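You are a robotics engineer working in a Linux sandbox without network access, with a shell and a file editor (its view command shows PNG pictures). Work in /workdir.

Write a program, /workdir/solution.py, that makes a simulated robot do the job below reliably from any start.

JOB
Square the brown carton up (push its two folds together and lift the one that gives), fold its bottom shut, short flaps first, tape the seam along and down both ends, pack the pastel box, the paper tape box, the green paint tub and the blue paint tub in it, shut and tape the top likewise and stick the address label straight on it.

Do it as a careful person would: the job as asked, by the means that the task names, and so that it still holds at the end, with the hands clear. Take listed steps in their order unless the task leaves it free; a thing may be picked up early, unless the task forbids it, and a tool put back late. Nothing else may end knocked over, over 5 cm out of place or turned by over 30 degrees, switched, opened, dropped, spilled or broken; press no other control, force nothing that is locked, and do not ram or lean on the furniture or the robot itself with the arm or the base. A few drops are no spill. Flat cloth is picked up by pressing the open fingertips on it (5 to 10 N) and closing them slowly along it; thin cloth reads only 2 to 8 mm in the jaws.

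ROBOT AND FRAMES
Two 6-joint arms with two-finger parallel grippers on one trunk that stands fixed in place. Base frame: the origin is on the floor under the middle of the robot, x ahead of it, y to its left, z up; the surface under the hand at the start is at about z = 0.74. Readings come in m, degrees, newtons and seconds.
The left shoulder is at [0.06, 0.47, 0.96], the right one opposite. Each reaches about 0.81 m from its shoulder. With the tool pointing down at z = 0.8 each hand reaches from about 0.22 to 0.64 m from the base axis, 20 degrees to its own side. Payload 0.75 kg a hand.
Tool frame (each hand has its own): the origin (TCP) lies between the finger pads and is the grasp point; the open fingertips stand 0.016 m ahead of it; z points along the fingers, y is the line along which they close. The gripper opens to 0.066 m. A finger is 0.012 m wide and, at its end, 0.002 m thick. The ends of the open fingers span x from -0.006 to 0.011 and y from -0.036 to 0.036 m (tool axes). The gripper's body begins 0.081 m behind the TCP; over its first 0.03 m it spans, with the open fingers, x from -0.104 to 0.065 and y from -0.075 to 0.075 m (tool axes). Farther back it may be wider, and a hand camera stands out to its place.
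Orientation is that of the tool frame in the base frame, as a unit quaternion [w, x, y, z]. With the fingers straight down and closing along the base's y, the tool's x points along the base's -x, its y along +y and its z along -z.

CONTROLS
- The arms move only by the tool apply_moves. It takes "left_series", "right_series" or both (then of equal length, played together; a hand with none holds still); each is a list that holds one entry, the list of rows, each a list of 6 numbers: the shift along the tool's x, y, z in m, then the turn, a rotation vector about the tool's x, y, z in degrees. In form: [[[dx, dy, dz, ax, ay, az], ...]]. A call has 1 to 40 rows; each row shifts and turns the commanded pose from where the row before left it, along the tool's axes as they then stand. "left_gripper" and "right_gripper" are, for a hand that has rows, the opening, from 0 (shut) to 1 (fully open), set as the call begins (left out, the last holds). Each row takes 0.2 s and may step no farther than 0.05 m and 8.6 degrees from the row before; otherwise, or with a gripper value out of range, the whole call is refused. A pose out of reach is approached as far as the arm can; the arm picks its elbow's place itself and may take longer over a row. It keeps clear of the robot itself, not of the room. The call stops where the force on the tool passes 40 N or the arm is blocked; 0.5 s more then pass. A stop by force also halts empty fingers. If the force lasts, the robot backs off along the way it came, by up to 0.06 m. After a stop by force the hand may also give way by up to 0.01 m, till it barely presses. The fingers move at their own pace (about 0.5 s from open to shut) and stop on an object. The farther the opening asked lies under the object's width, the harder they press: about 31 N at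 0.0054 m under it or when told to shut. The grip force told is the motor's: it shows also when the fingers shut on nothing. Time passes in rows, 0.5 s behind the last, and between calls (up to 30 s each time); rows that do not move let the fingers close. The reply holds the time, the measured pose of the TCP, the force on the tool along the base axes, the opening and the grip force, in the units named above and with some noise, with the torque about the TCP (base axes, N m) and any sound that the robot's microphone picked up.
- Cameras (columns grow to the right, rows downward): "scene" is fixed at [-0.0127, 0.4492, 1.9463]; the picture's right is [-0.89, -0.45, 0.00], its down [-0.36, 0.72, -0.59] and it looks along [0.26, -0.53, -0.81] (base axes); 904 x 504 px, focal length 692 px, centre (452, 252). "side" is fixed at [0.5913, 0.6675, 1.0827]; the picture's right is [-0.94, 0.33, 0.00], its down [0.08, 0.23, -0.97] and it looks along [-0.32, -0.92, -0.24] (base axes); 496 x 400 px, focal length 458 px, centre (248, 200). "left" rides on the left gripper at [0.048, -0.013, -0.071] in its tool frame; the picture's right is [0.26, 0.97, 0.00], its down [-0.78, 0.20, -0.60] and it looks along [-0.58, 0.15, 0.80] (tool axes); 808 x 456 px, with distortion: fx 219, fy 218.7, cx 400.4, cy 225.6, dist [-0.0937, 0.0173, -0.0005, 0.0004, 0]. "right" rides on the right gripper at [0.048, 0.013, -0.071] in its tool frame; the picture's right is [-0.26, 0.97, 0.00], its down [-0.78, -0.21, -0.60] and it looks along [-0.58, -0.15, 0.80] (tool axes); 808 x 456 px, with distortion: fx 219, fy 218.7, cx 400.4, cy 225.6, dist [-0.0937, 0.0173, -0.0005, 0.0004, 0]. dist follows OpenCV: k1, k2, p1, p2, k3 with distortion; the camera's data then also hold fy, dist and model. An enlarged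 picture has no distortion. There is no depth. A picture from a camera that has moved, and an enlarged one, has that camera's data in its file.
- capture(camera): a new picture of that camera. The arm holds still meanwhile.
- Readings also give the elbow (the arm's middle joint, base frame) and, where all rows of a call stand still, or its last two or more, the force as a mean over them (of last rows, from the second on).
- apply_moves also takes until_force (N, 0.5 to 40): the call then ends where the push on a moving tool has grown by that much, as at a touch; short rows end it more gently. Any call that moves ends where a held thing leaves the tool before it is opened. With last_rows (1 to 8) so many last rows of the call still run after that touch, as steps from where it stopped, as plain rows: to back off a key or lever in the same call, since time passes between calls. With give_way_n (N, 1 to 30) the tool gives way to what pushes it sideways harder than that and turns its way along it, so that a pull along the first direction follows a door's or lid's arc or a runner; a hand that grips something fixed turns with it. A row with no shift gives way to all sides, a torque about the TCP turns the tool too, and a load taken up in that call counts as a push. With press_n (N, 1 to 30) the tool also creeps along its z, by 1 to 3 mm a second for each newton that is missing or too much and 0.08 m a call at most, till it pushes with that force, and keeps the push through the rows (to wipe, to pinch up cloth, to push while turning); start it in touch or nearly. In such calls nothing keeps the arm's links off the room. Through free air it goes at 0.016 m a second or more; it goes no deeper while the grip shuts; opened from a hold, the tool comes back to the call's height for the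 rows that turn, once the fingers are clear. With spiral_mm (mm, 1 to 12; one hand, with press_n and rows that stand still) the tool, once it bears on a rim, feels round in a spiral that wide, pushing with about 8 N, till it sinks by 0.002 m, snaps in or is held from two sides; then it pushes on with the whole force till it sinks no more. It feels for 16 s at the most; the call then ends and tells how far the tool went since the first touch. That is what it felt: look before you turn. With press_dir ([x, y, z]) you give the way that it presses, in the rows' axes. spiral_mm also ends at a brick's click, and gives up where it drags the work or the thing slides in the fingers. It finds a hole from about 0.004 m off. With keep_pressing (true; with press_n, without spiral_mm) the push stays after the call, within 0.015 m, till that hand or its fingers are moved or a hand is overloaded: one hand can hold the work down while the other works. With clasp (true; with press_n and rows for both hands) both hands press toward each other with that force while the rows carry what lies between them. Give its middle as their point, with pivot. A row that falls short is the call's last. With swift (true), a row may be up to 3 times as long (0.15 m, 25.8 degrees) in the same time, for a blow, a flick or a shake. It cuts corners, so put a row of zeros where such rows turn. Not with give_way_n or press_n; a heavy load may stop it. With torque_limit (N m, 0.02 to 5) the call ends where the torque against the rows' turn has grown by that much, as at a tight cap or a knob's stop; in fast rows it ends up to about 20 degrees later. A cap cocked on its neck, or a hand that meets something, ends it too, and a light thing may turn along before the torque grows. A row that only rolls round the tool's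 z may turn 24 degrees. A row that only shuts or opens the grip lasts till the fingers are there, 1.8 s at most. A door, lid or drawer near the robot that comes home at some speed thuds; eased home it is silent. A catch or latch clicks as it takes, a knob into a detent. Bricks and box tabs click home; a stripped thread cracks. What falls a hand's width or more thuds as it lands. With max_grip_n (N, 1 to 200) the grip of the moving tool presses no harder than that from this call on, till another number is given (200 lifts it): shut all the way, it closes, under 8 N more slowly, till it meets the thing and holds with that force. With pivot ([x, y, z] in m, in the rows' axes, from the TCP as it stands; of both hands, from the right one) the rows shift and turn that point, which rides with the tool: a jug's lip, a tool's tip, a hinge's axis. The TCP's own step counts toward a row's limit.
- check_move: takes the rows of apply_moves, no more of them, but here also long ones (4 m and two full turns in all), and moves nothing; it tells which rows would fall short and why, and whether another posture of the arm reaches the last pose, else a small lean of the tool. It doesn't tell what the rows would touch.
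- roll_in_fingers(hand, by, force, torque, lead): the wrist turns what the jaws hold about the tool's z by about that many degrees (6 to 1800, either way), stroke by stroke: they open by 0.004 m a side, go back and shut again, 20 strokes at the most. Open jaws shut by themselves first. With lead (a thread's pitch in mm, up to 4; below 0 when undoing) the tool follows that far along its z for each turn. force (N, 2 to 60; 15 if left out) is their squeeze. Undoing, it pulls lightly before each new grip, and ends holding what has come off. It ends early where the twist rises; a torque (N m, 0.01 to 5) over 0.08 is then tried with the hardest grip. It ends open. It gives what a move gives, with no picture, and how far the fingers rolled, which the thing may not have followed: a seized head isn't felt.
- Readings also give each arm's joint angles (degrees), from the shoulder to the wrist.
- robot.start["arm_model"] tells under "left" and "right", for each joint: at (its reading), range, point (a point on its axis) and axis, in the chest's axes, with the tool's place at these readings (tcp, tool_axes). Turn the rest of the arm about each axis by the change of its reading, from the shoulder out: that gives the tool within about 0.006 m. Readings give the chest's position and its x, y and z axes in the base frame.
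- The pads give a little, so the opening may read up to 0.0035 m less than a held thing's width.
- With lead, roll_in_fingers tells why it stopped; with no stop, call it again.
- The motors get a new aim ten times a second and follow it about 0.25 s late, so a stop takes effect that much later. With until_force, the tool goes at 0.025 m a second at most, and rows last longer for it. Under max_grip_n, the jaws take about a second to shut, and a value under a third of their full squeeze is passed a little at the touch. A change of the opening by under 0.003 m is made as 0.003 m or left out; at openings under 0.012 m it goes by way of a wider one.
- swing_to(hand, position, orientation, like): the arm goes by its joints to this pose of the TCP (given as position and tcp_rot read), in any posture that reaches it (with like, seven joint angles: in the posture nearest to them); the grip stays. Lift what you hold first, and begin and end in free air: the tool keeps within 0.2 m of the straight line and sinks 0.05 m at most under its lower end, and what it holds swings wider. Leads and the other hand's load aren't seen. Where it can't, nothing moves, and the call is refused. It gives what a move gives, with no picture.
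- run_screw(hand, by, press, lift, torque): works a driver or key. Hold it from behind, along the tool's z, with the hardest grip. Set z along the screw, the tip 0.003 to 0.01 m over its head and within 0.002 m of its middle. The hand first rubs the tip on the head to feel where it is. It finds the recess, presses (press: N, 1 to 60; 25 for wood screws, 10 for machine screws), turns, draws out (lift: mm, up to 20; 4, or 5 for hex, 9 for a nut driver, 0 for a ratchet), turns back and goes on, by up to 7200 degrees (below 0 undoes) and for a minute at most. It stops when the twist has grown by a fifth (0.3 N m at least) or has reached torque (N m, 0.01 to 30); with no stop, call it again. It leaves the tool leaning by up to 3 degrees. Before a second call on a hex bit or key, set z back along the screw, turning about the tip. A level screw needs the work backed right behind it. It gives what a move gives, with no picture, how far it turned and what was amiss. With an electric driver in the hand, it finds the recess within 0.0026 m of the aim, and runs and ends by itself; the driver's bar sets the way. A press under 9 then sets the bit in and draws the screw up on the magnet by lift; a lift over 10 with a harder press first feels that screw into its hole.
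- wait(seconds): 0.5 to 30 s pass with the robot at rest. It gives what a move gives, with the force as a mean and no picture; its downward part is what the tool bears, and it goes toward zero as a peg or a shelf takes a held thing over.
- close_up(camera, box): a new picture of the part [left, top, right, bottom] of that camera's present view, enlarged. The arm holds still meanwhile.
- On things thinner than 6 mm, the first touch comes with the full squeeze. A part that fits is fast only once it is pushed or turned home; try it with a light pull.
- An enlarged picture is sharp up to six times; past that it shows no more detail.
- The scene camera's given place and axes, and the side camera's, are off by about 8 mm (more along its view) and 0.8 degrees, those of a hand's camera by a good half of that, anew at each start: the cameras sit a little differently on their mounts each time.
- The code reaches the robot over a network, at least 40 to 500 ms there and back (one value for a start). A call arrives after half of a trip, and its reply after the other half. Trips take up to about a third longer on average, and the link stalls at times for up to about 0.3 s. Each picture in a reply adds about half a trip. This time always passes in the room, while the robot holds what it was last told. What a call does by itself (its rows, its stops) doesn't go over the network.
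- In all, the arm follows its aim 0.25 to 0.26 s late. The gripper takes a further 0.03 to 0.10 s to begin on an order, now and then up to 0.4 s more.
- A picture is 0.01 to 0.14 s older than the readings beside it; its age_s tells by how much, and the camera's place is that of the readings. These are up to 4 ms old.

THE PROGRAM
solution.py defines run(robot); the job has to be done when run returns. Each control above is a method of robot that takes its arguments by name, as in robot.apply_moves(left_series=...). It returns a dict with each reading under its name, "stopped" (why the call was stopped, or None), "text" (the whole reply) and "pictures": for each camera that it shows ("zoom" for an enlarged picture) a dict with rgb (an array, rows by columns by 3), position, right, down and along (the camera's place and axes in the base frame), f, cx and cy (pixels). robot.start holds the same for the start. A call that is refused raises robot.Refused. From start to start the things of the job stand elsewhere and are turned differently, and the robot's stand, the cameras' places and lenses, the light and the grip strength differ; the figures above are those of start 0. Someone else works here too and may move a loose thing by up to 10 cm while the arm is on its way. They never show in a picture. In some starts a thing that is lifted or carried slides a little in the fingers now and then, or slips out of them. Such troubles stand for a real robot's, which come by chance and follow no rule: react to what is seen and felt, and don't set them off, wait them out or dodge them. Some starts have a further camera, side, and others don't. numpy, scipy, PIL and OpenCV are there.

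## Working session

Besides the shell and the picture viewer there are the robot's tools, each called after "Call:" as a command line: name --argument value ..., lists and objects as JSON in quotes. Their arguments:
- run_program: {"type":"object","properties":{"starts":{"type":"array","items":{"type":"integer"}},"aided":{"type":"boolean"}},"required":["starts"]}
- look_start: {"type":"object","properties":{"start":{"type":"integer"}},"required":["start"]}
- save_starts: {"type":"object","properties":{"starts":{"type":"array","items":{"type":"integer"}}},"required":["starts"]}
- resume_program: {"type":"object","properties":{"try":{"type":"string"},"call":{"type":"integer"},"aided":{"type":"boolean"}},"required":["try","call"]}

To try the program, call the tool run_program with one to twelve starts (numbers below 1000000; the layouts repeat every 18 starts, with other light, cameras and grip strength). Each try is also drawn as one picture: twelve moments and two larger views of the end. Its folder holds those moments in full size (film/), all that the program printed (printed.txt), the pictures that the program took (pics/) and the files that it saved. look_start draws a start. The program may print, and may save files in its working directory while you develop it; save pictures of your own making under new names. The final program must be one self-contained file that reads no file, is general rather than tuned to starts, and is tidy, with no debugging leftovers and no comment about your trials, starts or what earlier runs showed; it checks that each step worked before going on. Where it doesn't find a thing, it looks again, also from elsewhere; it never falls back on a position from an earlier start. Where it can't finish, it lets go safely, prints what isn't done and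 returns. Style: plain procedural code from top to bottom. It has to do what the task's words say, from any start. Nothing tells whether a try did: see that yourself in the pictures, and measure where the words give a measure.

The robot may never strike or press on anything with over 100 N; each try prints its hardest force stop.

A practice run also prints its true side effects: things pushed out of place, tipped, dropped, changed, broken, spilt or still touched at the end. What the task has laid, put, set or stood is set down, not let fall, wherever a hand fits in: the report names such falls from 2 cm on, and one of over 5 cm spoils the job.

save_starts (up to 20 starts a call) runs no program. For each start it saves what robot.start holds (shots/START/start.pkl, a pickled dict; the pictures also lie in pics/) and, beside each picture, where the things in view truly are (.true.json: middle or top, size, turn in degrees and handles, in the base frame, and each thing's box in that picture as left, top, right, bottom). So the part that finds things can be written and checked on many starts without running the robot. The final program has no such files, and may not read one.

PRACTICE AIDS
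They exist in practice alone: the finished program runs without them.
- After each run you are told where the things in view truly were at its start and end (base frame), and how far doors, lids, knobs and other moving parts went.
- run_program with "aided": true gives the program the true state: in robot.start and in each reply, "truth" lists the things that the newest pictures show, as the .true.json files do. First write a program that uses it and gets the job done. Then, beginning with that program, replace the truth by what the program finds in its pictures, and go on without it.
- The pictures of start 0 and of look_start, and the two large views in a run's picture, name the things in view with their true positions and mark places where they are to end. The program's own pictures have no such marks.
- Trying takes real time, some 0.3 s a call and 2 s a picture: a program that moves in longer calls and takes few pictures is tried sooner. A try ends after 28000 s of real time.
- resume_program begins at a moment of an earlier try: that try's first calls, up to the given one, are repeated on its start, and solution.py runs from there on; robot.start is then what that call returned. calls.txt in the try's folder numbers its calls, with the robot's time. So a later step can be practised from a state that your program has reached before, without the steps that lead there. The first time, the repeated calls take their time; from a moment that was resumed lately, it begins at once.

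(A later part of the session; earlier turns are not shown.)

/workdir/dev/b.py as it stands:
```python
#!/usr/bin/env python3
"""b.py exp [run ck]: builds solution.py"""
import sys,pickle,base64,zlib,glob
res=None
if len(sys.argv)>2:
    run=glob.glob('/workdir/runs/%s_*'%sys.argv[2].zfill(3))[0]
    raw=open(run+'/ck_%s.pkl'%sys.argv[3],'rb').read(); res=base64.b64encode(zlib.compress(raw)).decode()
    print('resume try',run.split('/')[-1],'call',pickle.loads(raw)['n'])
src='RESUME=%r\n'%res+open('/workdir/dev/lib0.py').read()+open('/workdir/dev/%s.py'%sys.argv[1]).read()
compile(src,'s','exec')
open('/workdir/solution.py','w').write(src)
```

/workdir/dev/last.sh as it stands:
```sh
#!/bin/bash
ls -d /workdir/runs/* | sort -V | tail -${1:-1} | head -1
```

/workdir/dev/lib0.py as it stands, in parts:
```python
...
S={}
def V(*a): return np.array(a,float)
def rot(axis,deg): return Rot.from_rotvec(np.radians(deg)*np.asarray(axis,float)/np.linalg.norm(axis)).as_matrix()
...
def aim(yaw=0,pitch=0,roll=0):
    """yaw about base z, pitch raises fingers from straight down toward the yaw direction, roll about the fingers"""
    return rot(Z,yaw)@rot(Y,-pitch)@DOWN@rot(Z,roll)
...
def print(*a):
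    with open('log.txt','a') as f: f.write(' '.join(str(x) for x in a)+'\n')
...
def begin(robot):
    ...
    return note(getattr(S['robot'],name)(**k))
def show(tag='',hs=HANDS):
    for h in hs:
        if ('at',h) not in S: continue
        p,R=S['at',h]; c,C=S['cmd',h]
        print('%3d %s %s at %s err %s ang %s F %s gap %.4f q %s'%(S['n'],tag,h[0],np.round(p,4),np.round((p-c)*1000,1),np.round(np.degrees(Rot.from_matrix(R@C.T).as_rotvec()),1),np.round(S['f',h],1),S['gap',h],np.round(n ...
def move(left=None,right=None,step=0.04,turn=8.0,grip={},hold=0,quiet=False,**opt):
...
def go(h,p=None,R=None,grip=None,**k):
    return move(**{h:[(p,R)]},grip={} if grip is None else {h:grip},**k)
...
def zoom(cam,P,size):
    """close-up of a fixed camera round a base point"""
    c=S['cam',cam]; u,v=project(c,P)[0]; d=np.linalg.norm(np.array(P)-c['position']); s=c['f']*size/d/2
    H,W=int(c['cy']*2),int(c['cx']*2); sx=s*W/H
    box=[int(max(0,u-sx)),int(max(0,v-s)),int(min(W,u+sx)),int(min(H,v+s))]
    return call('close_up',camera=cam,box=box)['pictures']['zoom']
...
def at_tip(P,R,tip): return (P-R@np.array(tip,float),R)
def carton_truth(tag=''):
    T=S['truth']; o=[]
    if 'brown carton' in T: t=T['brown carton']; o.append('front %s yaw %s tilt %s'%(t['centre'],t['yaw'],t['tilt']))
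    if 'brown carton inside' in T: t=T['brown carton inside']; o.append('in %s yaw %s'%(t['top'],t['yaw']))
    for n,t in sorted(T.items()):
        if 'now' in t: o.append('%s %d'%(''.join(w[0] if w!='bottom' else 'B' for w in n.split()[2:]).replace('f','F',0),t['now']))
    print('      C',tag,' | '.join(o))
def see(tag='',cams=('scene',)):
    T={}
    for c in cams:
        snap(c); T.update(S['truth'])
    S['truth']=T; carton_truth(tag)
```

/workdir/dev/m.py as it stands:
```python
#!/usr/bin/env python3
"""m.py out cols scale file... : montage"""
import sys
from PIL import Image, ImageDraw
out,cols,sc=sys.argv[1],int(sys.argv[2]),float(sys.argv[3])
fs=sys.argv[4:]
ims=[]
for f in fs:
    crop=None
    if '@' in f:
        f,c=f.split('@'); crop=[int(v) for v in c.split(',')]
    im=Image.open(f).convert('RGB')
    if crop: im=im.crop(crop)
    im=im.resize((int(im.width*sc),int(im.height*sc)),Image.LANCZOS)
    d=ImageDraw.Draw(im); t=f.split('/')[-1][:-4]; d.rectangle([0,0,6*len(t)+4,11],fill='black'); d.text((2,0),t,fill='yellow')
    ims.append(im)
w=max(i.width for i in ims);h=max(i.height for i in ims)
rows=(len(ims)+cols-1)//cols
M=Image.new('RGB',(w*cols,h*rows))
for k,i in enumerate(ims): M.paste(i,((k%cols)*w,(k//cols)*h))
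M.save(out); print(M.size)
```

Call:
run_program --starts '[7]' --aided true

```text
start 7: the program ran to its end; ended at 32 s after 19 calls; force stops 8, the hardest at 40 N; side effects: kit carton back is still touched; kit carton left is still touched; picture: runs/011_start7/film.png
truly, at the start (base frame, m): brown carton middle [0.351, -0.136, 0.742], turned -66.0 degrees; pastel box middle [0.305, 0.077, 0.75], turned -4.0 degrees; brown carton inside top [0.311, -0.154, 0.813], turned -66.0 degrees; paper tape box middle [0.4, 0.196, 0.755], turned -26.0 degrees; green paint tub middle [0.51, -0.047, 0.76], turned -75.0 degrees; blue paint tub middle [0.429, 0.042, 0.76], turned 22.0 degrees; address label middle [0.535, 0.093, 0.815], turned -66.0 degrees; brown carton back wall middle [0.407, -0.264, 0.751], turned to 178.0 degrees (shut 90.0, open 0.0); brown carton back top flap middle [0.486, -0.23, 0.751], turned to 0.0 degrees (shut 90.0, open 0.0); brown carton back bottom flap middle [0.328, -0.299, 0.751], turned to 0.0 degrees (shut 90.0, open 0.0); brown carton front top flap middle [0.431, -0.102, 0.742], turned to 0.0 degrees (shut 90.0, open 0.0); brown carton left wall middle [0.339, -0.108, 0.748], turned to 2.0 degrees (shut 90.0, open 0.0); brown carton front bottom flap middle [0.272, -0.17, 0.742], turned to 0.0 degrees (shut 90.0, open 0.0); brown carton left top flap middle [0.415, -0.076, 0.748], turned to 0.0 degrees (shut 90.0, open 0.0); blue tape gun middle [0.437, -0.494, 0.769], turned 4.0 degrees; brown carton left bottom flap middle [0.264, -0.141, 0.748], turned to 0.0 degrees (shut 90.0, open 0.0)
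truly, at the end (base frame, m): brown carton middle [0.365, -0.154, 0.742], turned -69.0 degrees; pastel box middle [0.305, 0.077, 0.75], turned -4.0 degrees; brown carton inside top [0.323, -0.17, 0.814], turned -69.0 degrees; paper tape box middle [0.4, 0.196, 0.755], turned -26.0 degrees; green paint tub middle [0.51, -0.047, 0.76], turned -75.0 degrees; blue paint tub middle [0.429, 0.042, 0.76], turned 22.0 degrees; address label middle [0.535, 0.093, 0.815], turned -66.0 degrees; brown carton left wall middle [0.354, -0.126, 0.748], turned to 2.0 degrees (shut 90.0, open 0.0); brown carton right wall middle [0.426, -0.313, 0.744], turned to 2.0 degrees (shut 90.0, open 0.0); brown carton back wall middle [0.415, -0.285, 0.751], turned to 178.0 degrees (shut 90.0, open 0.0); brown carton left top flap middle [0.431, -0.096, 0.748], turned to 0.0 degrees (shut 90.0, open 0.0); blue tape gun middle [0.437, -0.494, 0.769], turned 4.0 degrees; brown carton right top flap middle [0.503, -0.283, 0.744], turned to -0.0 degrees (shut 90.0, open 0.0); brown carton left bottom flap middle [0.277, -0.156, 0.748], turned to 0.0 degrees (shut 90.0, open 0.0); brown carton front top flap middle [0.445, -0.123, 0.742], turned to 0.1 degrees (shut 90.0, open 0.0); brown carton back top flap middle [0.495, -0.254, 0.751], turned to 0.0 degrees (shut 90.0, open 0.0)
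truly, parts that move: brown carton back wall turns from 90 (shut) to 0 (open) degrees: 178 at the start, 178 to 178 on the way, 178 at the end; brown carton back top flap turns from 90 (shut) to 0 (open) degrees: 0 at the start, 0 to 0 on the way, 0 at the end; brown carton back bottom flap turns from 90 (shut) to 0 (open) degrees: 0 at the start, 0 to 0 on the way, 0 at the end; brown carton front top flap turns from 90 (shut) to 0 (open) degrees: 0 at the start, 0 to 0.1 on the way, 0.1 at the end; brown carton left wall turns from 90 (shut) to 0 (open) degrees: 2 at the start, 2 to 2 on the way, 2 at the end; brown carton front bottom flap turns from 90 (shut) to 0 (open) degrees: 0 at the start, 0 to 0.1 on the way, 0.1 at the end; brown carton left top flap turns from 90 (shut) to 0 (open) degrees: 0 at the start, 0 to 0 on the way, 0 at the end; brown carton left bottom flap turns from 90 (shut) to 0 (open) degrees: 0 at the start, 0 to 0 on the way, 0 at the end
```

```bash
cd /workdir; cat $(dev/last.sh)/log.txt | cut -c1-330
```

```text
  1  l at [ 0.3026 -0.0233  0.8444] err [ 3.5 -1.2  8.9] ang [-0.6 -0.5  0.3] F [ 1.6 -2.1  5.7] gap 0.0000 q [ 64  36  80   1  48 -93]
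  2  r at [ 0.4567 -0.3754  0.8625] err [2.5 1.8 6.6] ang [ 0.3 -0.9  0.3] F [3.9 1.  5.1] gap 0.0000 q [ 11  19 103   6  58 164]
  3  l at [ 0.3022 -0.0233  0.7841] err [ 3.1 -1.2  8.6] ang [-0.4 -0.6  0.2] F [1.4 0.1 4.9] gap 0.0000 q [ 64  42  81   0  41 -93]
  3  r at [ 0.4584 -0.3758  0.7836] err [4.2 1.4 7.7] ang [ 0.2 -0.9 -0.2] F [4.3 0.4 4.5] gap 0.0000 q [ 11  29 106   7  46 162]
  4  l at [ 0.3009 -0.0219  0.7561] err [1.8 0.2 4.6] ang [ 0.1 -0.5  0.2] F [-4.1  9.4  4.9] gap 0.0000 q [ 64  45  81   0  38 -93]
  4  r at [ 0.4576 -0.3757  0.7555] err [3.4 1.5 5.6] ang [ 0.3 -0.7 -0.2] F [1.4 0.3 4.6] gap 0.0000 q [ 11  33 106   8  42 162]
      C down front [0.351, -0.136, 0.742] yaw -66.0 tilt 0 | in [0.311, -0.154, 0.813] yaw -66.0 | bBf 0 | btf 0 | bw 178 | fBf 0 | ftf 0 | lBf 0 | ltf 0 | lw 2
  6  l at [ 0.3089 -0.0384  0.7566] err [ 3.  -0.7  4.1] ang [-0.2 -0.5  0.1] F [-6.7 15.   3.4] gap 0.0000 q [ 64  48  76   0  41 -93]
  6  r at [ 0.4496 -0.3585  0.7553] err [ 6.6 -6.9  4.4] ang [-0.  -0.9 -0.5] F [12.9 -6.3  4.5] gap 0.0000 q [ 14  32 107   7  41 165]
      C touch front [0.351, -0.135, 0.742] yaw -67.0 tilt 0 | in [0.31, -0.153, 0.814] yaw -67.0 | bBf 0 | btf 0 | bw 178 | fBf 0 | ftf 0 | lBf 0 | ltf 0 | lw 2
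      C touch front [0.349, -0.13, 0.742] yaw -66.0 tilt 0 | in [0.308, -0.147, 0.814] yaw -66.0 | bBf 0 | btf 0 | bw 178 | fBf 0 | ftf 0 | lBf 0 | ltf 0 | lw 2
MARK a 9
   >> stopped in row 5 (left hand): the force on the tool passed its limit at 40 N (the readings are from after the stop); the commanded pose is now the measured one []
 10 stop l at [ 0.3101 -0.0391  0.7549] err [ 4.2 -1.4  2.4] ang [1.5 0.3 0.5] F [-11.6  25.4   9.2] gap 0.0000 q [ 64  50  73   0  44 -92]
 10 stop r at [ 0.4486 -0.3541  0.7553] err [ 5.6 -2.5  4.4] ang [-0.1 -0.9 -0.5] F [10.7 -5.4  3.3] gap 0.0000 q [ 14  32 107   7  41 166]
      C clasp 10 front [0.35, -0.131, 0.742] yaw -67.0 tilt 0 | in [0.309, -0.148, 0.814] yaw -67.0 | bBf 0 | btf 0 | bw 178 | fBf 0 | ftf 0 | lBf 0 | ltf 0 | lw 2
   >> stopped in row 4 (left hand): the force on the tool passed its limit at 40 N (the readings are from after the stop); the commanded pose is now the measured one []
 11 stop l at [ 0.3136 -0.0424  0.7546] err [ 3.5 -3.3 -0.3] ang [1.2 0.5 0.4] F [-7.9 16.5  4.3] gap 0.0000 q [ 64  51  69   0  47 -92]
 11 stop r at [ 0.4502 -0.3576  0.7555] err [ 1.6 -3.5  0.2] ang [-0.8 -0.5 -0.4] F [ 4.2 -5.3  1.5] gap 0.0000 q [ 14  32 107   6  40 167]
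      C clasp 18 front [0.353, -0.134, 0.742] yaw -67.0 tilt 0 | in [0.312, -0.151, 0.814] yaw -67.0 | bBf 0 | btf 0 | bw 178 | fBf 0 | ftf 0 | lBf 0 | ltf 0 | lw 2
   >> stopped in row 4 (left hand): the force on the tool passed its limit at 40 N (the readings are from after the stop); the commanded pose is now the measured one []
 12 stop l at [ 0.3163 -0.0449  0.7546] err [ 2.7 -2.5  0. ] ang [1.4 0.7 0.4] F [-7.4 15.7  4.2] gap 0.0000 q [ 64  53  66   0  51 -92]
 12 stop r at [ 0.4516 -0.3601  0.7555] err [ 1.4 -2.5  0. ] ang [-0.7 -0.4 -0.2] F [ 4.2 -5.7  1.2] gap 0.0000 q [ 14  32 107   4  40 168]
      C clasp 26 front [0.355, -0.136, 0.742] yaw -67.0 tilt 0 | in [0.314, -0.154, 0.813] yaw -67.0 | bBf 0 | btf 0 | bw 178 | fBf 0 | ftf 0 | lBf 0 | ltf 0 | lw 2
   >> stopped in row 4 (left hand): the force on the tool passed its limit at 40 N (the readings are from after the stop); the commanded pose is now the measured one []
 13 stop l at [ 0.319  -0.0479  0.7546] err [ 2.7 -3.   0. ] ang [1.6 0.7 0.3] F [  8.2 -15.2   2.8] gap 0.0000 q [ 63  55  62   0  55 -91]
 13 stop r at [ 0.4519 -0.3637  0.7568] err [  0.3  -3.6 -13.7] ang [-0.8  0.1 -0.2] F [-1.2 -1.3  1.1] gap 0.0000 q [ 14  32 107   3  40 169]
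      C lift front [0.356, -0.139, 0.742] yaw -67.0 tilt 0 | in [0.315, -0.156, 0.814] yaw -67.0 | bBf 0 | btf 0 | bw 178 | fBf 0 | ftf 0 | lBf 0 | ltf 0 | lw 2
   >> stopped in row 4 (left hand): the force on the tool passed its limit at 40 N (the readings are from after the stop); the commanded pose is now the measured one []
 14 stop l at [ 0.3222 -0.0518  0.7541] err [ 3.2 -3.9 -0.5] ang [1.3 0.5 0.1] F [  8.8 -17.1   2.1] gap 0.0000 q [ 63  57  57   0  58 -91]
 14 stop r at [ 0.4526 -0.3683  0.7578] err [  0.7  -4.6 -14. ] ang [-1.  -0.2 -0.2] F [ 0.  -1.3  0.9] gap 0.0000 q [ 14  32 108   2  41 171]
      C lift front [0.359, -0.143, 0.742] yaw -68.0 tilt 0 | in [0.317, -0.16, 0.814] yaw -68.0 | bBf 0 | btf 0 | bw 178 | fBf 0 | ftf 0 | lBf 0 | ltf 0 | lw 2
   >> stopped in row 4 (left hand): the force on the tool passed its limit at 40 N (the readings are from after the stop); the commanded pose is now the measured one []
 15 stop l at [ 0.325  -0.0552  0.7539] err [ 2.8 -3.4 -0.2] ang [ 1.4  0.5 -0.1] F [  9.  -19.5   1.3] gap 0.0000 q [ 63  59  52   0  62 -91]
 15 stop r at [ 0.4535 -0.3724  0.7587] err [  0.9  -4.1 -14.1] ang [-0.9 -0.2 -0.1] F [-2.1 -1.6  0.9] gap 0.0000 q [ 14  32 108   0  41 172]
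      C lift front [0.361, -0.147, 0.743] yaw -68.0 tilt 0 | in [0.319, -0.163, 0.814] yaw -68.0 | bBf 0 | btf 0 | bw 178 | fBf 0 | ftf 0 | lBf 0 | ltf 0 | lw 2
   >> stopped in row 4 (left hand): the force on the tool passed its limit at 40 N (the readings are from after the stop); the commanded pose is now the measured one []
 16 stop l at [ 0.3283 -0.0587  0.7539] err [ 3.3 -3.5  0. ] ang [1.5 0.6 0.1] F [ 11.3 -21.4   0.9] gap 0.0000 q [ 63  62  46   0  67 -91]
 16 stop r at [ 0.4545 -0.3763  0.7605] err [  1.   -3.9 -13.2] ang [-0.9 -0.2 -0.3] F [-2.6 -1.8  2.5] gap 0.0000 q [ 14  31 108  -1  41 173]
      C lift front [0.363, -0.151, 0.743] yaw -69.0 tilt 1 | in [0.321, -0.166, 0.815] yaw -69.0 | bBf 0 | btf 0 | bw 178 | fBf 0 | ftf 0 | lBf 0 | ltf 0 | lw 2
   >> stopped in row 4 (left hand): the force on the tool passed its limit at 40 N (the readings are from after the stop); the commanded pose is now the measured one []
 17 stop l at [ 0.3309 -0.0621  0.7537] err [ 2.6 -3.4 -0.2] ang [1.3 0.5 0. ] F [ 11.7 -23.1  -0.6] gap 0.0000 q [ 63  65  40  -1  72 -91]
 17 stop r at [ 0.4542 -0.3787  0.7609] err [ -0.3  -2.4 -14.6] ang [-0.8 -0.2 -0.6] F [-0.7 -2.3  0.9] gap 0.0000 q [ 14  31 108  -2  41 175]
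      C lift front [0.365, -0.154, 0.742] yaw -69.0 tilt 0 | in [0.323, -0.17, 0.814] yaw -69.0 | bBf 0 | btf 0 | bw 178 | fBf 0 | ftf 0 | lBf 0 | ltf 0 | lw 2
      C end front [0.365, -0.154, 0.742] yaw -69.0 tilt 0 | in [0.323, -0.17, 0.814] yaw -69.0 | bBf 0 | btf 0 | bw 178 | fBf 0 | ftf 0 | lBf 0 | ltf 0 | lw 2
```

```bash
cd /workdir; cat > dev/e4.py <<'E'
def run(robot):
    begin(robot)
    yaw=-66.4; u=rot(Z,yaw)@X; c=V(0.351,-0.136,0.74)
    Lf=c-0.101*u; Rf=c+0.241*u
    T=(0.002,0,0.016)
    RL=aim(yaw,15,90); RR=aim(yaw+180,5,-90)
    for d in (0.015,0.022,0.03):
        go('right',*at_tip(Rf-d*u-0.003*Z,RR,T),step=0.004,hold=2); carton_truth('push %g'%d)
    for k in range(1,7):
        go('right',*at_tip(Rf-0.03*u+0.012*k*Z,RR,T),step=0.004,hold=2); carton_truth('lift')
    see('end'); zoom('scene',Rf,0.2)
E
python3 dev/b.py e4 11 a
```

```text
resume try 011_start7 call 9
```

Call:
resume_program --try "011_start7" --call 9 --aided true

```text
start 7: the program ran to its end; ended at 36 s after 11 calls; force stops 0; side effects: kit carton back is still touched; kit carton left is still touched; picture: runs/012_start7/film.png
truly, at the start (base frame, m): brown carton middle [0.351, -0.136, 0.742], turned -66.0 degrees; pastel box middle [0.305, 0.077, 0.75], turned -4.0 degrees; brown carton inside top [0.311, -0.154, 0.813], turned -66.0 degrees; paper tape box middle [0.4, 0.196, 0.755], turned -26.0 degrees; green paint tub middle [0.51, -0.047, 0.76], turned -75.0 degrees; blue paint tub middle [0.429, 0.042, 0.76], turned 22.0 degrees; address label middle [0.535, 0.093, 0.815], turned -66.0 degrees; brown carton back wall middle [0.407, -0.264, 0.751], turned to 178.0 degrees (shut 90.0, open 0.0); brown carton back top flap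 middle [0.486, -0.23, 0.751], turned to 0.0 degrees (shut 90.0, open 0.0); brown carton back bottom flap middle [0.328, -0.299, 0.751], turned to 0.0 degrees (shut 90.0, open 0.0); brown carton front top flap middle [0.431, -0.102, 0.742], turned to 0.0 degrees (shut 90.0, open 0.0); brown carton left wall middle [0.339, -0.108, 0.748], turned to 2.0 degrees (shut 90.0, open 0.0); brown carton front bottom flap middle [0.272, -0.17, 0.742], turned to 0.0 degrees (shut 90.0, open 0.0); brown carton left top flap middle [0.415, -0.076, 0.748], turned to 0.0 degrees (shut 90.0, open 0.0); blue tape gun middle [0.437, -0.494, 0.769], turned 4.0 degrees; brown carton left bottom flap middle [0.264, -0.141, 0.748], turned to 0.0 degrees (shut 90.0, open 0.0)
truly, at the end (base frame, m): brown carton middle [0.345, -0.126, 0.761], turned -68.0 degrees; pastel box middle [0.305, 0.077, 0.75], turned -4.0 degrees; brown carton inside top [0.299, -0.129, 0.832], turned -68.0 degrees; paper tape box middle [0.4, 0.196, 0.755], turned -26.0 degrees; green paint tub middle [0.51, -0.047, 0.76], turned -75.0 degrees; blue paint tub middle [0.429, 0.042, 0.76], turned 22.0 degrees; address label middle [0.535, 0.093, 0.815], turned -66.0 degrees; brown carton left wall middle [0.334, -0.097, 0.761], turned to 2.0 degrees (shut 90.0, open 0.0); brown carton right wall middle [0.407, -0.28, 0.797], turned to 2.0 degrees (shut 90.0, open 0.0); brown carton left top flap middle [0.41, -0.067, 0.761], turned to 0.0 degrees (shut 90.0, open 0.0); brown carton back wall middle [0.396, -0.252, 0.797], turned to 178.0 degrees (shut 90.0, open 0.0); brown carton right top flap middle [0.484, -0.249, 0.797], turned to -0.0 degrees (shut 90.0, open 0.0); brown carton left bottom flap middle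 [0.257, -0.128, 0.761], turned to 0.0 degrees (shut 90.0, open 0.0); brown carton front top flap middle [0.425, -0.094, 0.761], turned to 0.0 degrees (shut 90.0, open 0.0); brown carton back top flap middle [0.476, -0.219, 0.797], turned to 0.0 degrees (shut 90.0, open 0.0); brown carton back bottom flap middle [0.316, -0.284, 0.797], turned to 0.0 degrees (shut 90.0, open 0.0)
truly, parts that move: brown carton back wall turns from 90 (shut) to 0 (open) degrees: 178 at the start, 178 to 178 on the way, 178 at the end; brown carton back top flap turns from 90 (shut) to 0 (open) degrees: 0 at the start, 0 to 0 on the way, 0 at the end; brown carton back bottom flap turns from 90 (shut) to 0 (open) degrees: 0 at the start, 0 to 0 on the way, 0 at the end; brown carton front top flap turns from 90 (shut) to 0 (open) degrees: 0 at the start, 0 to 0 on the way, 0 at the end; brown carton left wall turns from 90 (shut) to 0 (open) degrees: 2 at the start, 2 to 2 on the way, 2 at the end; brown carton front bottom flap turns from 90 (shut) to 0 (open) degrees: 0 at the start, 0 to 0 on the way, 0 at the end; brown carton left top flap turns from 90 (shut) to 0 (open) degrees: 0 at the start, 0 to 0 on the way, 0 at the end; brown carton left bottom flap turns from 90 (shut) to 0 (open) degrees: 0 at the start, 0 to 0 on the way, 0 at the end
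```

```bash
cd /workdir; cat $(dev/last.sh)/log.txt | cut -c1-330
```

```text
 10  r at [ 0.4478 -0.3519  0.7554] err [ 7.6 -6.7  2.5] ang [ 0.1 -0.8 -0.8] F [10.4 -6.2  1.8] gap 0.0000 q [ 14  32 107   8  41 166]
      C push 0.015 front [0.349, -0.129, 0.742] yaw -66.0 tilt 0 | in [0.308, -0.147, 0.814] yaw -66.0 | bBf 0 | btf 0 | bw 178 | fBf 0 | ftf 0 | lBf 0 | ltf 0 | lw 2
 11  r at [ 0.4474 -0.3516  0.7555] err [ 10.  -12.8   2.6] ang [-0.2 -0.7 -0.9] F [16.3 -9.3  1.3] gap 0.0000 q [ 15  32 107   7  41 167]
      C push 0.022 front [0.349, -0.128, 0.742] yaw -67.0 tilt 0 | in [0.308, -0.146, 0.814] yaw -67.0 | bBf 0 | btf 0 | bw 178 | fBf 0 | ftf 0 | lBf 0 | ltf 0 | lw 2
 12  r at [ 0.4464 -0.3508  0.7557] err [ 12.2 -19.4   2.8] ang [-0.5 -1.  -1.2] F [ 19.8 -14.1   1.6] gap 0.0000 q [ 15  32 108   7  40 168]
      C push 0.03 front [0.348, -0.127, 0.742] yaw -67.0 tilt 0 | in [0.307, -0.145, 0.813] yaw -67.0 | bBf 0 | btf 0 | bw 178 | fBf 0 | ftf 0 | lBf 0 | ltf 0 | lw 2
 13  r at [ 0.4426 -0.351   0.7626] err [  8.4 -19.6  -5.3] ang [-0.8 -0.1 -1.2] F [ 17.3 -14.2  -7.6] gap 0.0000 q [ 15  31 108   6  42 168]
      C lift front [0.347, -0.127, 0.744] yaw -67.0 tilt 1 | in [0.305, -0.142, 0.816] yaw -67.0 | bBf 0 | btf 0 | bw 178 | fBf 0 | ftf 0 | lBf 0 | ltf 0 | lw 2
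 14  r at [ 0.4415 -0.3507  0.775 ] err [  7.3 -19.3  -4.9] ang [-0.8 -0.1 -1.2] F [ 14.1 -14.2  -6.8] gap 0.0000 q [ 15  29 108   6  44 169]
      C lift front [0.347, -0.127, 0.748] yaw -67.0 tilt 3 | in [0.304, -0.14, 0.819] yaw -67.0 | bBf 0 | btf 0 | bw 178 | fBf 0 | ftf 0 | lBf 0 | ltf 0 | lw 2
 15  r at [ 0.4403 -0.3501  0.7863] err [  6.1 -18.7  -5.6] ang [-0.9  0.1 -1.5] F [  8.9 -14.8  -6.1] gap 0.0000 q [ 15  27 108   6  46 169]
      C lift front [0.346, -0.126, 0.751] yaw -68.0 tilt 5 | in [0.303, -0.137, 0.822] yaw -68.0 | bBf 0 | btf 0 | bw 178 | fBf 0 | ftf 0 | lBf 0 | ltf 0 | lw 2
 16  r at [ 0.4388 -0.3491  0.7981] err [  4.6 -17.7  -5.8] ang [-0.9  0.3 -1.7] F [  5.9 -14.2  -5.6] gap 0.0000 q [ 16  26 108   6  48 170]
      C lift front [0.346, -0.126, 0.754] yaw -68.0 tilt 7 | in [0.301, -0.135, 0.825] yaw -68.0 | bBf 0 | btf 0 | bw 178 | fBf 0 | ftf 0 | lBf 0 | ltf 0 | lw 2
 17  r at [ 0.4367 -0.3483  0.8096] err [  2.5 -16.9  -6.3] ang [-0.9  0.6 -1.6] F [  2.1 -13.4  -5.7] gap 0.0000 q [ 16  24 108   6  50 170]
      C lift front [0.345, -0.126, 0.758] yaw -68.0 tilt 9 | in [0.3, -0.132, 0.828] yaw -68.0 | bBf 0 | btf 0 | bw 178 | fBf 0 | ftf 0 | lBf 0 | ltf 0 | lw 2
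 18  r at [ 0.4358 -0.3463  0.8212] err [  1.6 -14.9  -6.7] ang [-0.8  0.6 -1.6] F [  2.2 -11.9  -6.1] gap 0.0000 q [ 16  23 107   6  51 170]
      C lift front [0.345, -0.126, 0.761] yaw -68.0 tilt 11 | in [0.299, -0.129, 0.831] yaw -68.0 | bBf 0 | btf 0 | bw 178 | fBf 0 | ftf 0 | lBf 0 | ltf 0 | lw 2
      C end front [0.345, -0.126, 0.761] yaw -68.0 tilt 11 | in [0.299, -0.129, 0.832] yaw -68.0 | bBf 0 | btf 0 | bw 178 | fBf 0 | ftf 0 | lBf 0 | ltf 0 | lw 2
```

```bash
cd /workdir; ls runs/011_start7/pics runs/012_start7/pics | grep zoom.png; python3 dev/m.py pics/t.png 2 3 runs/010_start7/pics/007_zoom.png@560,190,760,300 runs/010_start7/pics/011_zoom.png@560,170,760,280 runs/010_start7/pics/006_zoom.png@600,170,800,280 runs/010_start7/pics/006_zoom.png@260,100,460,210
```

```text
009_zoom.png
010_zoom.png
023_zoom.png
026_zoom.png
(1200, 660)
```

View /workdir/pics/t.png

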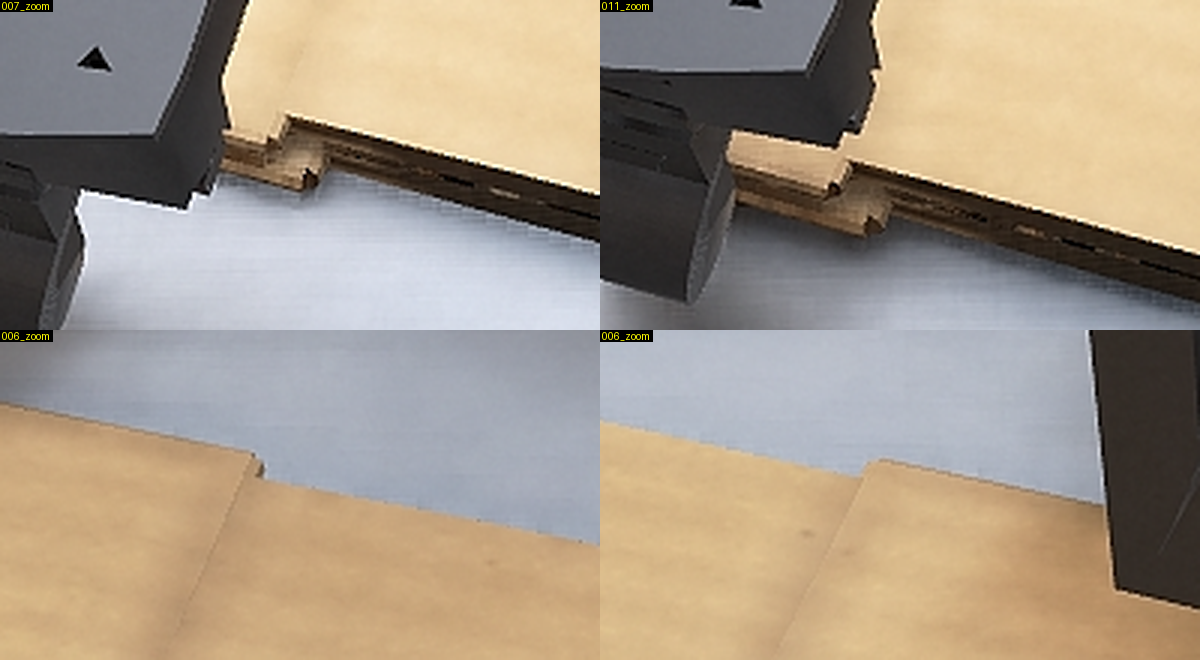

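```bash
cd /workdir; python3 - <<'E'
import re
s=open('dev/lib0.py').read()
a=s.index("def carton_truth"); b=s.index("def see(")
s=s[:a]+'''def carton_truth(tag=''):
    T=S['truth']; o=[]
    if 'brown carton' in T: t=T['brown carton']; o.append('front %s yaw %d tilt %s'%(t['centre'],t['yaw'],t['tilt']))
    if 'brown carton inside' in T: t=T['brown carton inside']; o.append('in %s'%(t['top'],))
    for n,t in sorted(T.items()):
        if 'now' in t and 'carton' in n and abs(t['now'])>0.5 and 'back wall' not in n: o.append('%s %.1f'%(''.join(w[0] if w!='bottom' else 'B' for w in n.split()[2:]).replace('Bf','B').replace('tf','T'),t['now']))
    print('      C',tag,' | '.join(o))
'''+s[b:]
s=s.replace("print('%3d %s %s at %s err %s ang %s F %s gap %.4f q %s'%(S['n'],tag,h[0],np.round(p,4),np.round((p-c)*1000,1),np.round(np.degrees(Rot.from_matrix(R@C.T).as_rotvec()),1),np.round(S['f',h],1),S['gap',h],np.round(np.delete(S['q',h],2)).astype(int)))",
"print('%3d %s %s %s e %s F %s g %.1f q %s'%(S['n'],tag,h[0],ints(p*1000),ints((p-c)*1000),ints(S['f',h]),S['gap',h]*1000,ints(np.delete(S['q',h],2))))")
s=s.replace("def show(","def ints(v): return ','.join('%d'%round(x) for x in v)\ndef show(")
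open('dev/lib0.py','w').write(s)
E
cat > dev/e4.py <<'E'
def run(robot):
    begin(robot)
    yaw=-66.4; u=rot(Z,yaw)@X; c=V(0.351,-0.136,0.74)
    Lf=c-0.101*u; Rf=c+0.241*u
    T=(0.002,0,0.013)
    def right(ph,d,lean):
        e=u*np.cos(np.radians(ph))+Z*np.sin(np.radians(ph))
        go('right',*at_tip(Lf+(0.342-d)*e+0.002*Z,aim(yaw+180,lean,-90),T),step=0.004,turn=3,hold=2); carton_truth('R %g %g %g'%(ph,d,lean))
    def left(lean):
        go('left',*at_tip(Lf-0.003*u,aim(yaw,lean,90),T),step=0.004,turn=2,hold=2); carton_truth('L %g'%lean)
    right(0,0.03,5); right(8,0.035,5); right(8,0.045,5); right(8,0.052,5)
    for lean in (-5,15,25,35,5): right(8,0.045,lean)
    for lean in (5,-5,25): left(lean)
    right(15,0.05,5); right(22,0.05,5)
    see('end')
E
python3 dev/b.py e4 11 a
```

```text
resume try 011_start7 call 9
```

Call:
resume_program --try "011_start7" --call 9 --aided true

```text
start 7: the program ran to its end; ended at 53 s after 15 calls; force stops 1, the hardest at 40 N; side effects: kit carton left is still touched; picture: runs/013_start7/film.png
truly, at the start (base frame, m): brown carton middle [0.351, -0.136, 0.742], turned -66.0 degrees; pastel box middle [0.305, 0.077, 0.75], turned -4.0 degrees; brown carton inside top [0.311, -0.154, 0.813], turned -66.0 degrees; paper tape box middle [0.4, 0.196, 0.755], turned -26.0 degrees; green paint tub middle [0.51, -0.047, 0.76], turned -75.0 degrees; blue paint tub middle [0.429, 0.042, 0.76], turned 22.0 degrees; address label middle [0.535, 0.093, 0.815], turned -66.0 degrees; brown carton back wall middle [0.407, -0.264, 0.751], turned to 178.0 degrees (shut 90.0, open 0.0); brown carton back top flap middle [0.486, -0.23, 0.751], turned to 0.0 degrees (shut 90.0, open 0.0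); brown carton back bottom flap middle [0.328, -0.299, 0.751], turned to 0.0 degrees (shut 90.0, open 0.0); brown carton front top flap middle [0.431, -0.102, 0.742], turned to 0.0 degrees (shut 90.0, open 0.0); brown carton left wall middle [0.339, -0.108, 0.748], turned to 2.0 degrees (shut 90.0, open 0.0); brown carton front bottom flap middle [0.272, -0.17, 0.742], turned to 0.0 degrees (shut 90.0, open 0.0); brown carton left top flap middle [0.415, -0.076, 0.748], turned to 0.0 degrees (shut 90.0, open 0.0); blue tape gun middle [0.437, -0.494, 0.769], turned 4.0 degrees; brown carton left bottom flap middle [0.264, -0.141, 0.748], turned to 0.0 degrees (shut 90.0, open 0.0)
truly, at the end (base frame, m): brown carton middle [0.35, -0.13, 0.742], turned -68.0 degrees; pastel box middle [0.305, 0.077, 0.75], turned -4.0 degrees; brown carton inside top [0.308, -0.147, 0.813], turned -68.0 degrees; paper tape box middle [0.4, 0.196, 0.755], turned -26.0 degrees; green paint tub middle [0.51, -0.047, 0.76], turned -75.0 degrees; blue paint tub middle [0.429, 0.042, 0.76], turned 22.0 degrees; address label middle [0.535, 0.093, 0.815], turned -66.0 degrees; brown carton left wall middle [0.338, -0.102, 0.748], turned to 2.0 degrees (shut 90.0, open 0.0); brown carton back wall middle [0.402, -0.259, 0.751], turned to 178.0 degrees (shut 90.0, open 0.0); brown carton left top flap middle [0.415, -0.071, 0.748], turned to 0.0 degrees (shut 90.0, open 0.0); brown carton left bottom flap middle [0.262, -0.133, 0.748], turned to 0.0 degrees (shut 90.0, open 0.0); brown carton front top flap middle [0.43, -0.097, 0.742], turned to 0.0 degrees (shut 90.0, open 0.0); brown carton back bottom flap middle [0.322, -0.292, 0.75], turned to 0.1 degrees (shut 90.0, open 0.0);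 brown carton front bottom flap middle [0.27, -0.162, 0.742], turned to 0.0 degrees (shut 90.0, open 0.0); brown carton back top flap middle [0.482, -0.227, 0.75], turned to 0.1 degrees (shut 90.0, open 0.0); blue tape gun middle [0.437, -0.494, 0.769], turned 4.0 degrees
truly, parts that move: brown carton back wall turns from 90 (shut) to 0 (open) degrees: 178 at the start, 178 to 178 on the way, 178 at the end; brown carton back top flap turns from 90 (shut) to 0 (open) degrees: 0 at the start, 0 to 0.1 on the way, 0.1 at the end; brown carton back bottom flap turns from 90 (shut) to 0 (open) degrees: 0 at the start, 0 to 0.1 on the way, 0.1 at the end; brown carton front top flap turns from 90 (shut) to 0 (open) degrees: 0 at the start, 0 to 0 on the way, 0 at the end; brown carton left wall turns from 90 (shut) to 0 (open) degrees: 2 at the start, 2 to 2.1 on the way, 2 at the end; brown carton front bottom flap turns from 90 (shut) to 0 (open) degrees: 0 at the start, 0 to 0 on the way, 0 at the end; brown carton left top flap turns from 90 (shut) to 0 (open) degrees: 0 at the start, 0 to 0 on the way, 0 at the end; brown carton left bottom flap turns from 90 (shut) to 0 (open) degrees: 0 at the start, 0 to 0 on the way, 0 at the end
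```

```bash
cd /workdir; cat $(dev/last.sh)/log.txt | cut -c1-230
```

```text
 10  r 446,-350,756 e 12,-19,1 F 19,-14,-1 g 0.0 q 15,32,108,6,41,168
      C R 0 0.03 5 front [0.348, -0.127, 0.742] yaw -67 tilt 0 | in [0.307, -0.145, 0.813] | lw 2.0 | rw 2.0
 11  r 440,-348,794 e 9,-24,-4 F 13,-19,-5 g 0.0 q 16,26,108,5,46,170
      C R 8 0.035 5 front [0.346, -0.126, 0.753] yaw -68 tilt 6 | in [0.302, -0.135, 0.824] | lw 2.1 | rw 2.0
 12  r 440,-348,794 e 13,-33,-2 F 19,-24,-2 g 0.0 q 16,26,108,5,46,171
      C R 8 0.045 5 front [0.346, -0.125, 0.753] yaw -68 tilt 7 | in [0.302, -0.135, 0.824] | lw 2.1 | rw 2.0
 13  r 440,-348,794 e 16,-39,-1 F 17,-29,-1 g 0.0 q 16,26,108,5,46,172
      C R 8 0.052 5 front [0.346, -0.125, 0.753] yaw -68 tilt 7 | in [0.302, -0.135, 0.824] | lw 2.1 | rw 2.0
   >> None ['right hand out of reach, approached as far as the arm can: row 2 (row 2: joint 6 at its end (1 is at the shoulder); short by 0.0 m and 3.0 degrees)']
 14 stop r 441,-348,794 e 15,-35,-2 F 20,-26,-2 g 0.0 q 17,26,108,2,46,175
      C R 8 0.045 -5 front [0.346, -0.125, 0.753] yaw -68 tilt 6 | in [0.302, -0.135, 0.824] | lw 2.1 | rw 2.0
   >> stopped in row 5 (right hand): the force on the tool passed its limit at 40 N (the readings are from after the stop); the commanded pose is now the measured one []
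 15 stop r 441,-348,795 e 14,-31,-1 F 3,0,0 g 0.0 q 16,26,108,6,46,169
      C R 8 0.045 15 front [0.347, -0.125, 0.742] yaw -68 tilt 0 | in [0.305, -0.142, 0.813] | lw 2.0 | rw 2.0
 16  r 428,-317,798 e 0,2,3 F -12,-1,3 g 0.0 q 11,29,107,30,54,147
      C R 8 0.045 25 front [0.347, -0.125, 0.742] yaw -68 tilt 0 | in [0.305, -0.142, 0.813] | lw 2.0 | rw 2.0
 17  r 429,-319,796 e -1,1,2 F -13,-1,3 g 0.0 q 6,33,104,39,61,137
      C R 8 0.045 35 front [0.347, -0.125, 0.742] yaw -68 tilt 0 | in [0.305, -0.142, 0.813] | lw 2.0 | rw 2.0
 18  r 426,-315,788 e -1,0,-8 F 13,4,-5 g 0.0 q 20,27,108,7,46,172
      C R 8 0.045 5 front [0.347, -0.125, 0.742] yaw -68 tilt 0 | in [0.305, -0.142, 0.813] | lw 2.0 | rw 2.0
 19  l 311,-36,761 e 4,4,8 F -8,18,3 g 0.0 q 64,54,61,0,60,-92
      C L 5 front [0.347, -0.126, 0.742] yaw -68 tilt 0 | in [0.306, -0.143, 0.813] | lw 2.0 | rw 2.0
 20  l 312,-40,761 e 4,3,8 F -11,23,3 g 0.0 q 64,64,40,-1,80,-92
      C L -5 front [0.347, -0.126, 0.742] yaw -68 tilt 0 | in [0.306, -0.143, 0.813] | lw 2.0 | rw 2.0
 21  l 307,-38,761 e 1,-1,9 F 2,-8,6 g 0.0 q 64,44,86,1,26,-93
      C L 25 front [0.349, -0.13, 0.742] yaw -68 tilt 0 | in [0.308, -0.147, 0.813] | lw 2.0 | rw 2.0
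 22  r 418,-306,820 e -4,-2,-10 F -2,-2,-8 g 0.0 q 22,23,108,6,51,174
      C R 15 0.05 5 front [0.35, -0.13, 0.742] yaw -68 tilt 0 | in [0.308, -0.147, 0.813] | lw 2.0 | rw 2.0
   >> None ['right hand out of reach, approached as far as the arm can: row 9 (row 9: joint 6 at its end (1 is at the shoulder); short by 0.005 m and 1.0 degrees)']
 23 stop r 414,-299,850 e -3,-6,-15 F -2,-2,-9 g 0.0 q 23,19,107,6,56,176
      C R 22 0.05 5 front [0.35, -0.13, 0.742] yaw -68 tilt 0 | in [0.308, -0.147, 0.813] | lw 2.0 | rw 2.0
      C end front [0.35, -0.13, 0.742] yaw -68 tilt 0 | in [0.308, -0.147, 0.813] | lw 2.0 | rw 2.0
```

```bash
cd /workdir; cat > dev/e4.py <<'E'
def run(robot):
    begin(robot)
    yaw=-66.4; u=rot(Z,yaw)@X; c=V(0.351,-0.136,0.74)
    Lf=c-0.104*u; Rf=c+0.241*u
    T=(0.002,0,0.015)
    def right(ph,d,lean,dz=0.002,**k):
        e=u*np.cos(np.radians(ph))+Z*np.sin(np.radians(ph))
        go('right',*at_tip(Lf+(0.342-d)*e+dz*Z,aim(yaw+180,lean,-90),T),step=0.006,turn=5,hold=1,**k)
        if not k: carton_truth('R %g %g %g'%(ph,d,lean))
    def left(lean):
        go('left',*at_tip(Lf-0.001*u-0.003*Z,aim(yaw,lean,90),T),step=0.004,turn=3,hold=2); carton_truth('L %g'%lean)
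    for ll in (28,40):
        right(0,-0.015,5,quiet=True); left(ll)
        for rl in (5,17,28):
            right(0,-0.015,rl,-0.004,quiet=True); right(0,0.025,rl,-0.004,quiet=True)
            right(5,0.037,rl); right(12,0.04,rl); right(0,0.02,rl,quiet=True); right(0,-0.015,rl,quiet=True)
    see('end')
E
python3 dev/b.py e4 11 a
```

```text
resume try 011_start7 call 9
```

Call:
resume_program --try "011_start7" --call 9 --aided true

```text
start 7: the program ran to its end; ended at 105 s after 41 calls; force stops 0; side effects: kit carton is still touched; kit carton left is still touched; kit gun is still touched; picture: runs/014_start7/film.png
truly, at the start (base frame, m): brown carton middle [0.351, -0.136, 0.742], turned -66.0 degrees; pastel box middle [0.305, 0.077, 0.75], turned -4.0 degrees; brown carton inside top [0.311, -0.154, 0.813], turned -66.0 degrees; paper tape box middle [0.4, 0.196, 0.755], turned -26.0 degrees; green paint tub middle [0.51, -0.047, 0.76], turned -75.0 degrees; blue paint tub middle [0.429, 0.042, 0.76], turned 22.0 degrees; address label middle [0.535, 0.093, 0.815], turned -66.0 degrees; brown carton back wall middle [0.407, -0.264, 0.751], turned to 178.0 degrees (shut 90.0, open 0.0); brown carton back top flap middle [0.486, -0.23, 0.751], turned to 0.0 degrees (shut 90.0, open 0.0); brown carton back bottom flap middle [0.328, -0.299, 0.751], turned to 0.0 degrees (shut 90.0, open 0.0); brown carton front top flap middle [0.431, -0.102, 0.742], turned to 0.0 degrees (shut 90.0, open 0.0); brown carton left wall middle [0.339, -0.108, 0.748], turned to 2.0 degrees (shut 90.0, open 0.0); brown carton front bottom flap middle [0.272, -0.17, 0.742], turned to 0.0 degrees (shut 90.0, open 0.0); brown carton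 left top flap middle [0.415, -0.076, 0.748], turned to 0.0 degrees (shut 90.0, open 0.0); blue tape gun middle [0.437, -0.494, 0.769], turned 4.0 degrees; brown carton left bottom flap middle [0.264, -0.141, 0.748], turned to 0.0 degrees (shut 90.0, open 0.0)
truly, at the end (base frame, m): brown carton middle [0.347, -0.13, 0.742], turned -68.0 degrees; pastel box middle [0.305, 0.077, 0.75], turned -4.0 degrees; brown carton inside top [0.306, -0.147, 0.814], turned -68.0 degrees; paper tape box middle [0.4, 0.196, 0.755], turned -26.0 degrees; green paint tub middle [0.51, -0.047, 0.76], turned -75.0 degrees; blue paint tub middle [0.429, 0.042, 0.76], turned 22.0 degrees; address label middle [0.535, 0.093, 0.815], turned -66.0 degrees; brown carton left wall middle [0.335, -0.1, 0.763], turned to 14.1 degrees (shut 90.0, open 0.0); brown carton right wall middle [0.409, -0.287, 0.759], turned to 14.1 degrees (shut 90.0, open 0.0); brown carton left top flap middle [0.412, -0.07, 0.763], turned to 0.0 degrees (shut 90.0, open 0.0); brown carton right top flap middle [0.486, -0.256, 0.759], turned to -0.0 degrees (shut 90.0, open 0.0); brown carton left bottom flap middle [0.259, -0.13, 0.763], turned to -0.0 degrees (shut 90.0, open 0.0); brown carton back wall middle [0.397, -0.256, 0.78], turned to 165.9 degrees (shut 90.0, open 0.0); brown carton right bottom flap middle [0.333, -0.317, 0.759], turned to -0.0 degrees (shut 90.0, open 0.0); brown carton front top flap middle [0.428, -0.098, 0.742], turned to 0.2 degrees (shut 90.0, open 0.0); blue tape gun middle [0.46, -0.505, 0.769], turned 6.0 degrees
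truly, parts that move: brown carton back wall turns from 90 (shut) to 0 (open) degrees: 178 at the start, 138.8 to 178 on the way, 165.9 at the end; brown carton back top flap turns from 90 (shut) to 0 (open) degrees: 0 at the start, 0 to 0 on the way, 0 at the end; brown carton back bottom flap turns from 90 (shut) to 0 (open) degrees: 0 at the start, 0 to 0 on the way, -0 at the end; brown carton front top flap turns from 90 (shut) to 0 (open) degrees: 0 at the start, 0 to 0.2 on the way, 0.2 at the end; brown carton left wall turns from 90 (shut) to 0 (open) degrees: 2 at the start, 2 to 41.2 on the way, 14.1 at the end; brown carton front bottom flap turns from 90 (shut) to 0 (open) degrees: 0 at the start, 0 to 0.1 on the way, 0.1 at the end; brown carton left top flap turns from 90 (shut) to 0 (open) degrees: 0 at the start, 0 to 0 on the way, 0 at the end; brown carton left bottom flap turns from 90 (shut) to 0 (open) degrees: 0 at the start, 0 to 0 on the way, -0 at the end
```

```bash
cd /workdir; cat $(dev/last.sh)/log.txt | cut -c1-200
```

```text
 11  l 305,-36,755 e 1,-2,5 F 2,-4,8 g 0.0 q 64,44,90,3,19,-96
      C L 28 front [0.35, -0.13, 0.742] yaw -67 tilt 0 | in [0.309, -0.148, 0.813] | lw 2.0 | rw 2.0
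 14  r 442,-350,781 e 12,-29,-3 F 20,-21,-4 g 0.0 q 16,28,108,5,44,170
      C R 5 0.037 5 front [0.348, -0.128, 0.742] yaw -67 tilt 0 | in [0.307, -0.145, 0.814] | lw 12.4 | rw 12.4
 15  r 435,-337,819 e 9,-24,0 F 2,-21,1 g 0.0 q 18,23,108,5,50,173
      C R 12 0.04 5 front [0.348, -0.128, 0.742] yaw -68 tilt 0 | in [0.307, -0.145, 0.814] | lw 29.5 | rw 29.5
 20  r 444,-347,781 e 13,-23,-2 F 21,-18,-3 g 0.0 q 10,30,107,21,48,153
      C R 5 0.037 17 front [0.348, -0.128, 0.742] yaw -68 tilt 0 | in [0.306, -0.145, 0.814] | lw 15.9 | rw 15.8
 21  r 437,-333,820 e 10,-17,0 F 8,-15,1 g 0.0 q 12,24,107,20,53,157
      C R 12 0.04 17 front [0.348, -0.128, 0.742] yaw -68 tilt 0 | in [0.306, -0.145, 0.814] | lw 33.4 | rw 33.4
 26  r 447,-347,781 e 15,-21,-1 F 22,-17,-4 g 0.0 q 5,33,104,33,54,142
      C R 5 0.037 28 front [0.345, -0.128, 0.742] yaw -69 tilt 0 | in [0.304, -0.144, 0.814] | lw 15.0 | rw 15.0
 27  r 442,-333,820 e 13,-15,2 F 17,-11,1 g 0.0 q 7,28,105,32,58,146
      C R 12 0.04 28 front [0.345, -0.129, 0.742] yaw -69 tilt 0 | in [0.304, -0.144, 0.814] | lw 32.5 | rw 32.5
   >> None ["left hand out of reach, approached as far as the arm can: row 4 (row 4: the arm can't take that pose from this posture; short by 0.001 m and 3.0 degrees)"]
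 31 stop l 305,-36,755 e 2,-4,6 F 2,-5,5 g 0.0 q 64,42,95,12,7,-104
      C L 40 front [0.347, -0.133, 0.742] yaw -70 tilt 0 | in [0.305, -0.149, 0.813] | lw 8.5 | rw 8.5
 34  r 447,-350,786 e 17,-28,3 F 13,-25,2 g 0.0 q 15,27,108,6,44,171
      C R 5 0.037 5 front [0.346, -0.131, 0.742] yaw -70 tilt 0 | in [0.304, -0.147, 0.814] | lw 21.6 | rw 21.6
 35  r 438,-330,824 e 11,-17,4 F 4,-19,3 g 0.0 q 18,22,108,5,49,174
      C R 12 0.04 5 front [0.345, -0.132, 0.742] yaw -70 tilt 0 | in [0.304, -0.147, 0.814] | lw 39.4 | rw 39.4
 40  r 445,-346,783 e 14,-22,0 F 17,-19,0 g 0.0 q 10,30,106,22,48,153
      C R 5 0.037 17 front [0.348, -0.13, 0.742] yaw -68 tilt 0 | in [0.307, -0.147, 0.814] | lw 23.3 | rw 23.3
 41  r 436,-327,820 e 8,-10,1 F 10,-10,1 g 0.0 q 13,24,107,21,53,158
      C R 12 0.04 17 front [0.348, -0.131, 0.742] yaw -69 tilt 0 | in [0.306, -0.147, 0.814] | lw 41.2 | rw 41.2
 46  r 447,-344,782 e 15,-17,1 F 19,-16,-1 g 0.0 q 6,33,104,33,54,142
      C R 5 0.037 28 front [0.345, -0.131, 0.742] yaw -70 tilt 0 | in [0.304, -0.146, 0.814] | lw 22.2 | rw 22.2
 47  r 438,-327,818 e 10,-8,0 F 18,-9,0 g 0.0 q 8,28,105,32,58,146
      C R 12 0.04 28 front [0.345, -0.131, 0.742] yaw -70 tilt 0 | in [0.303, -0.147, 0.814] | lw 39.1 | rw 39.1
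      C end front [0.347, -0.13, 0.742] yaw -68 tilt 0 | in [0.306, -0.147, 0.814] | lw 14.1 | rw 14.1
```

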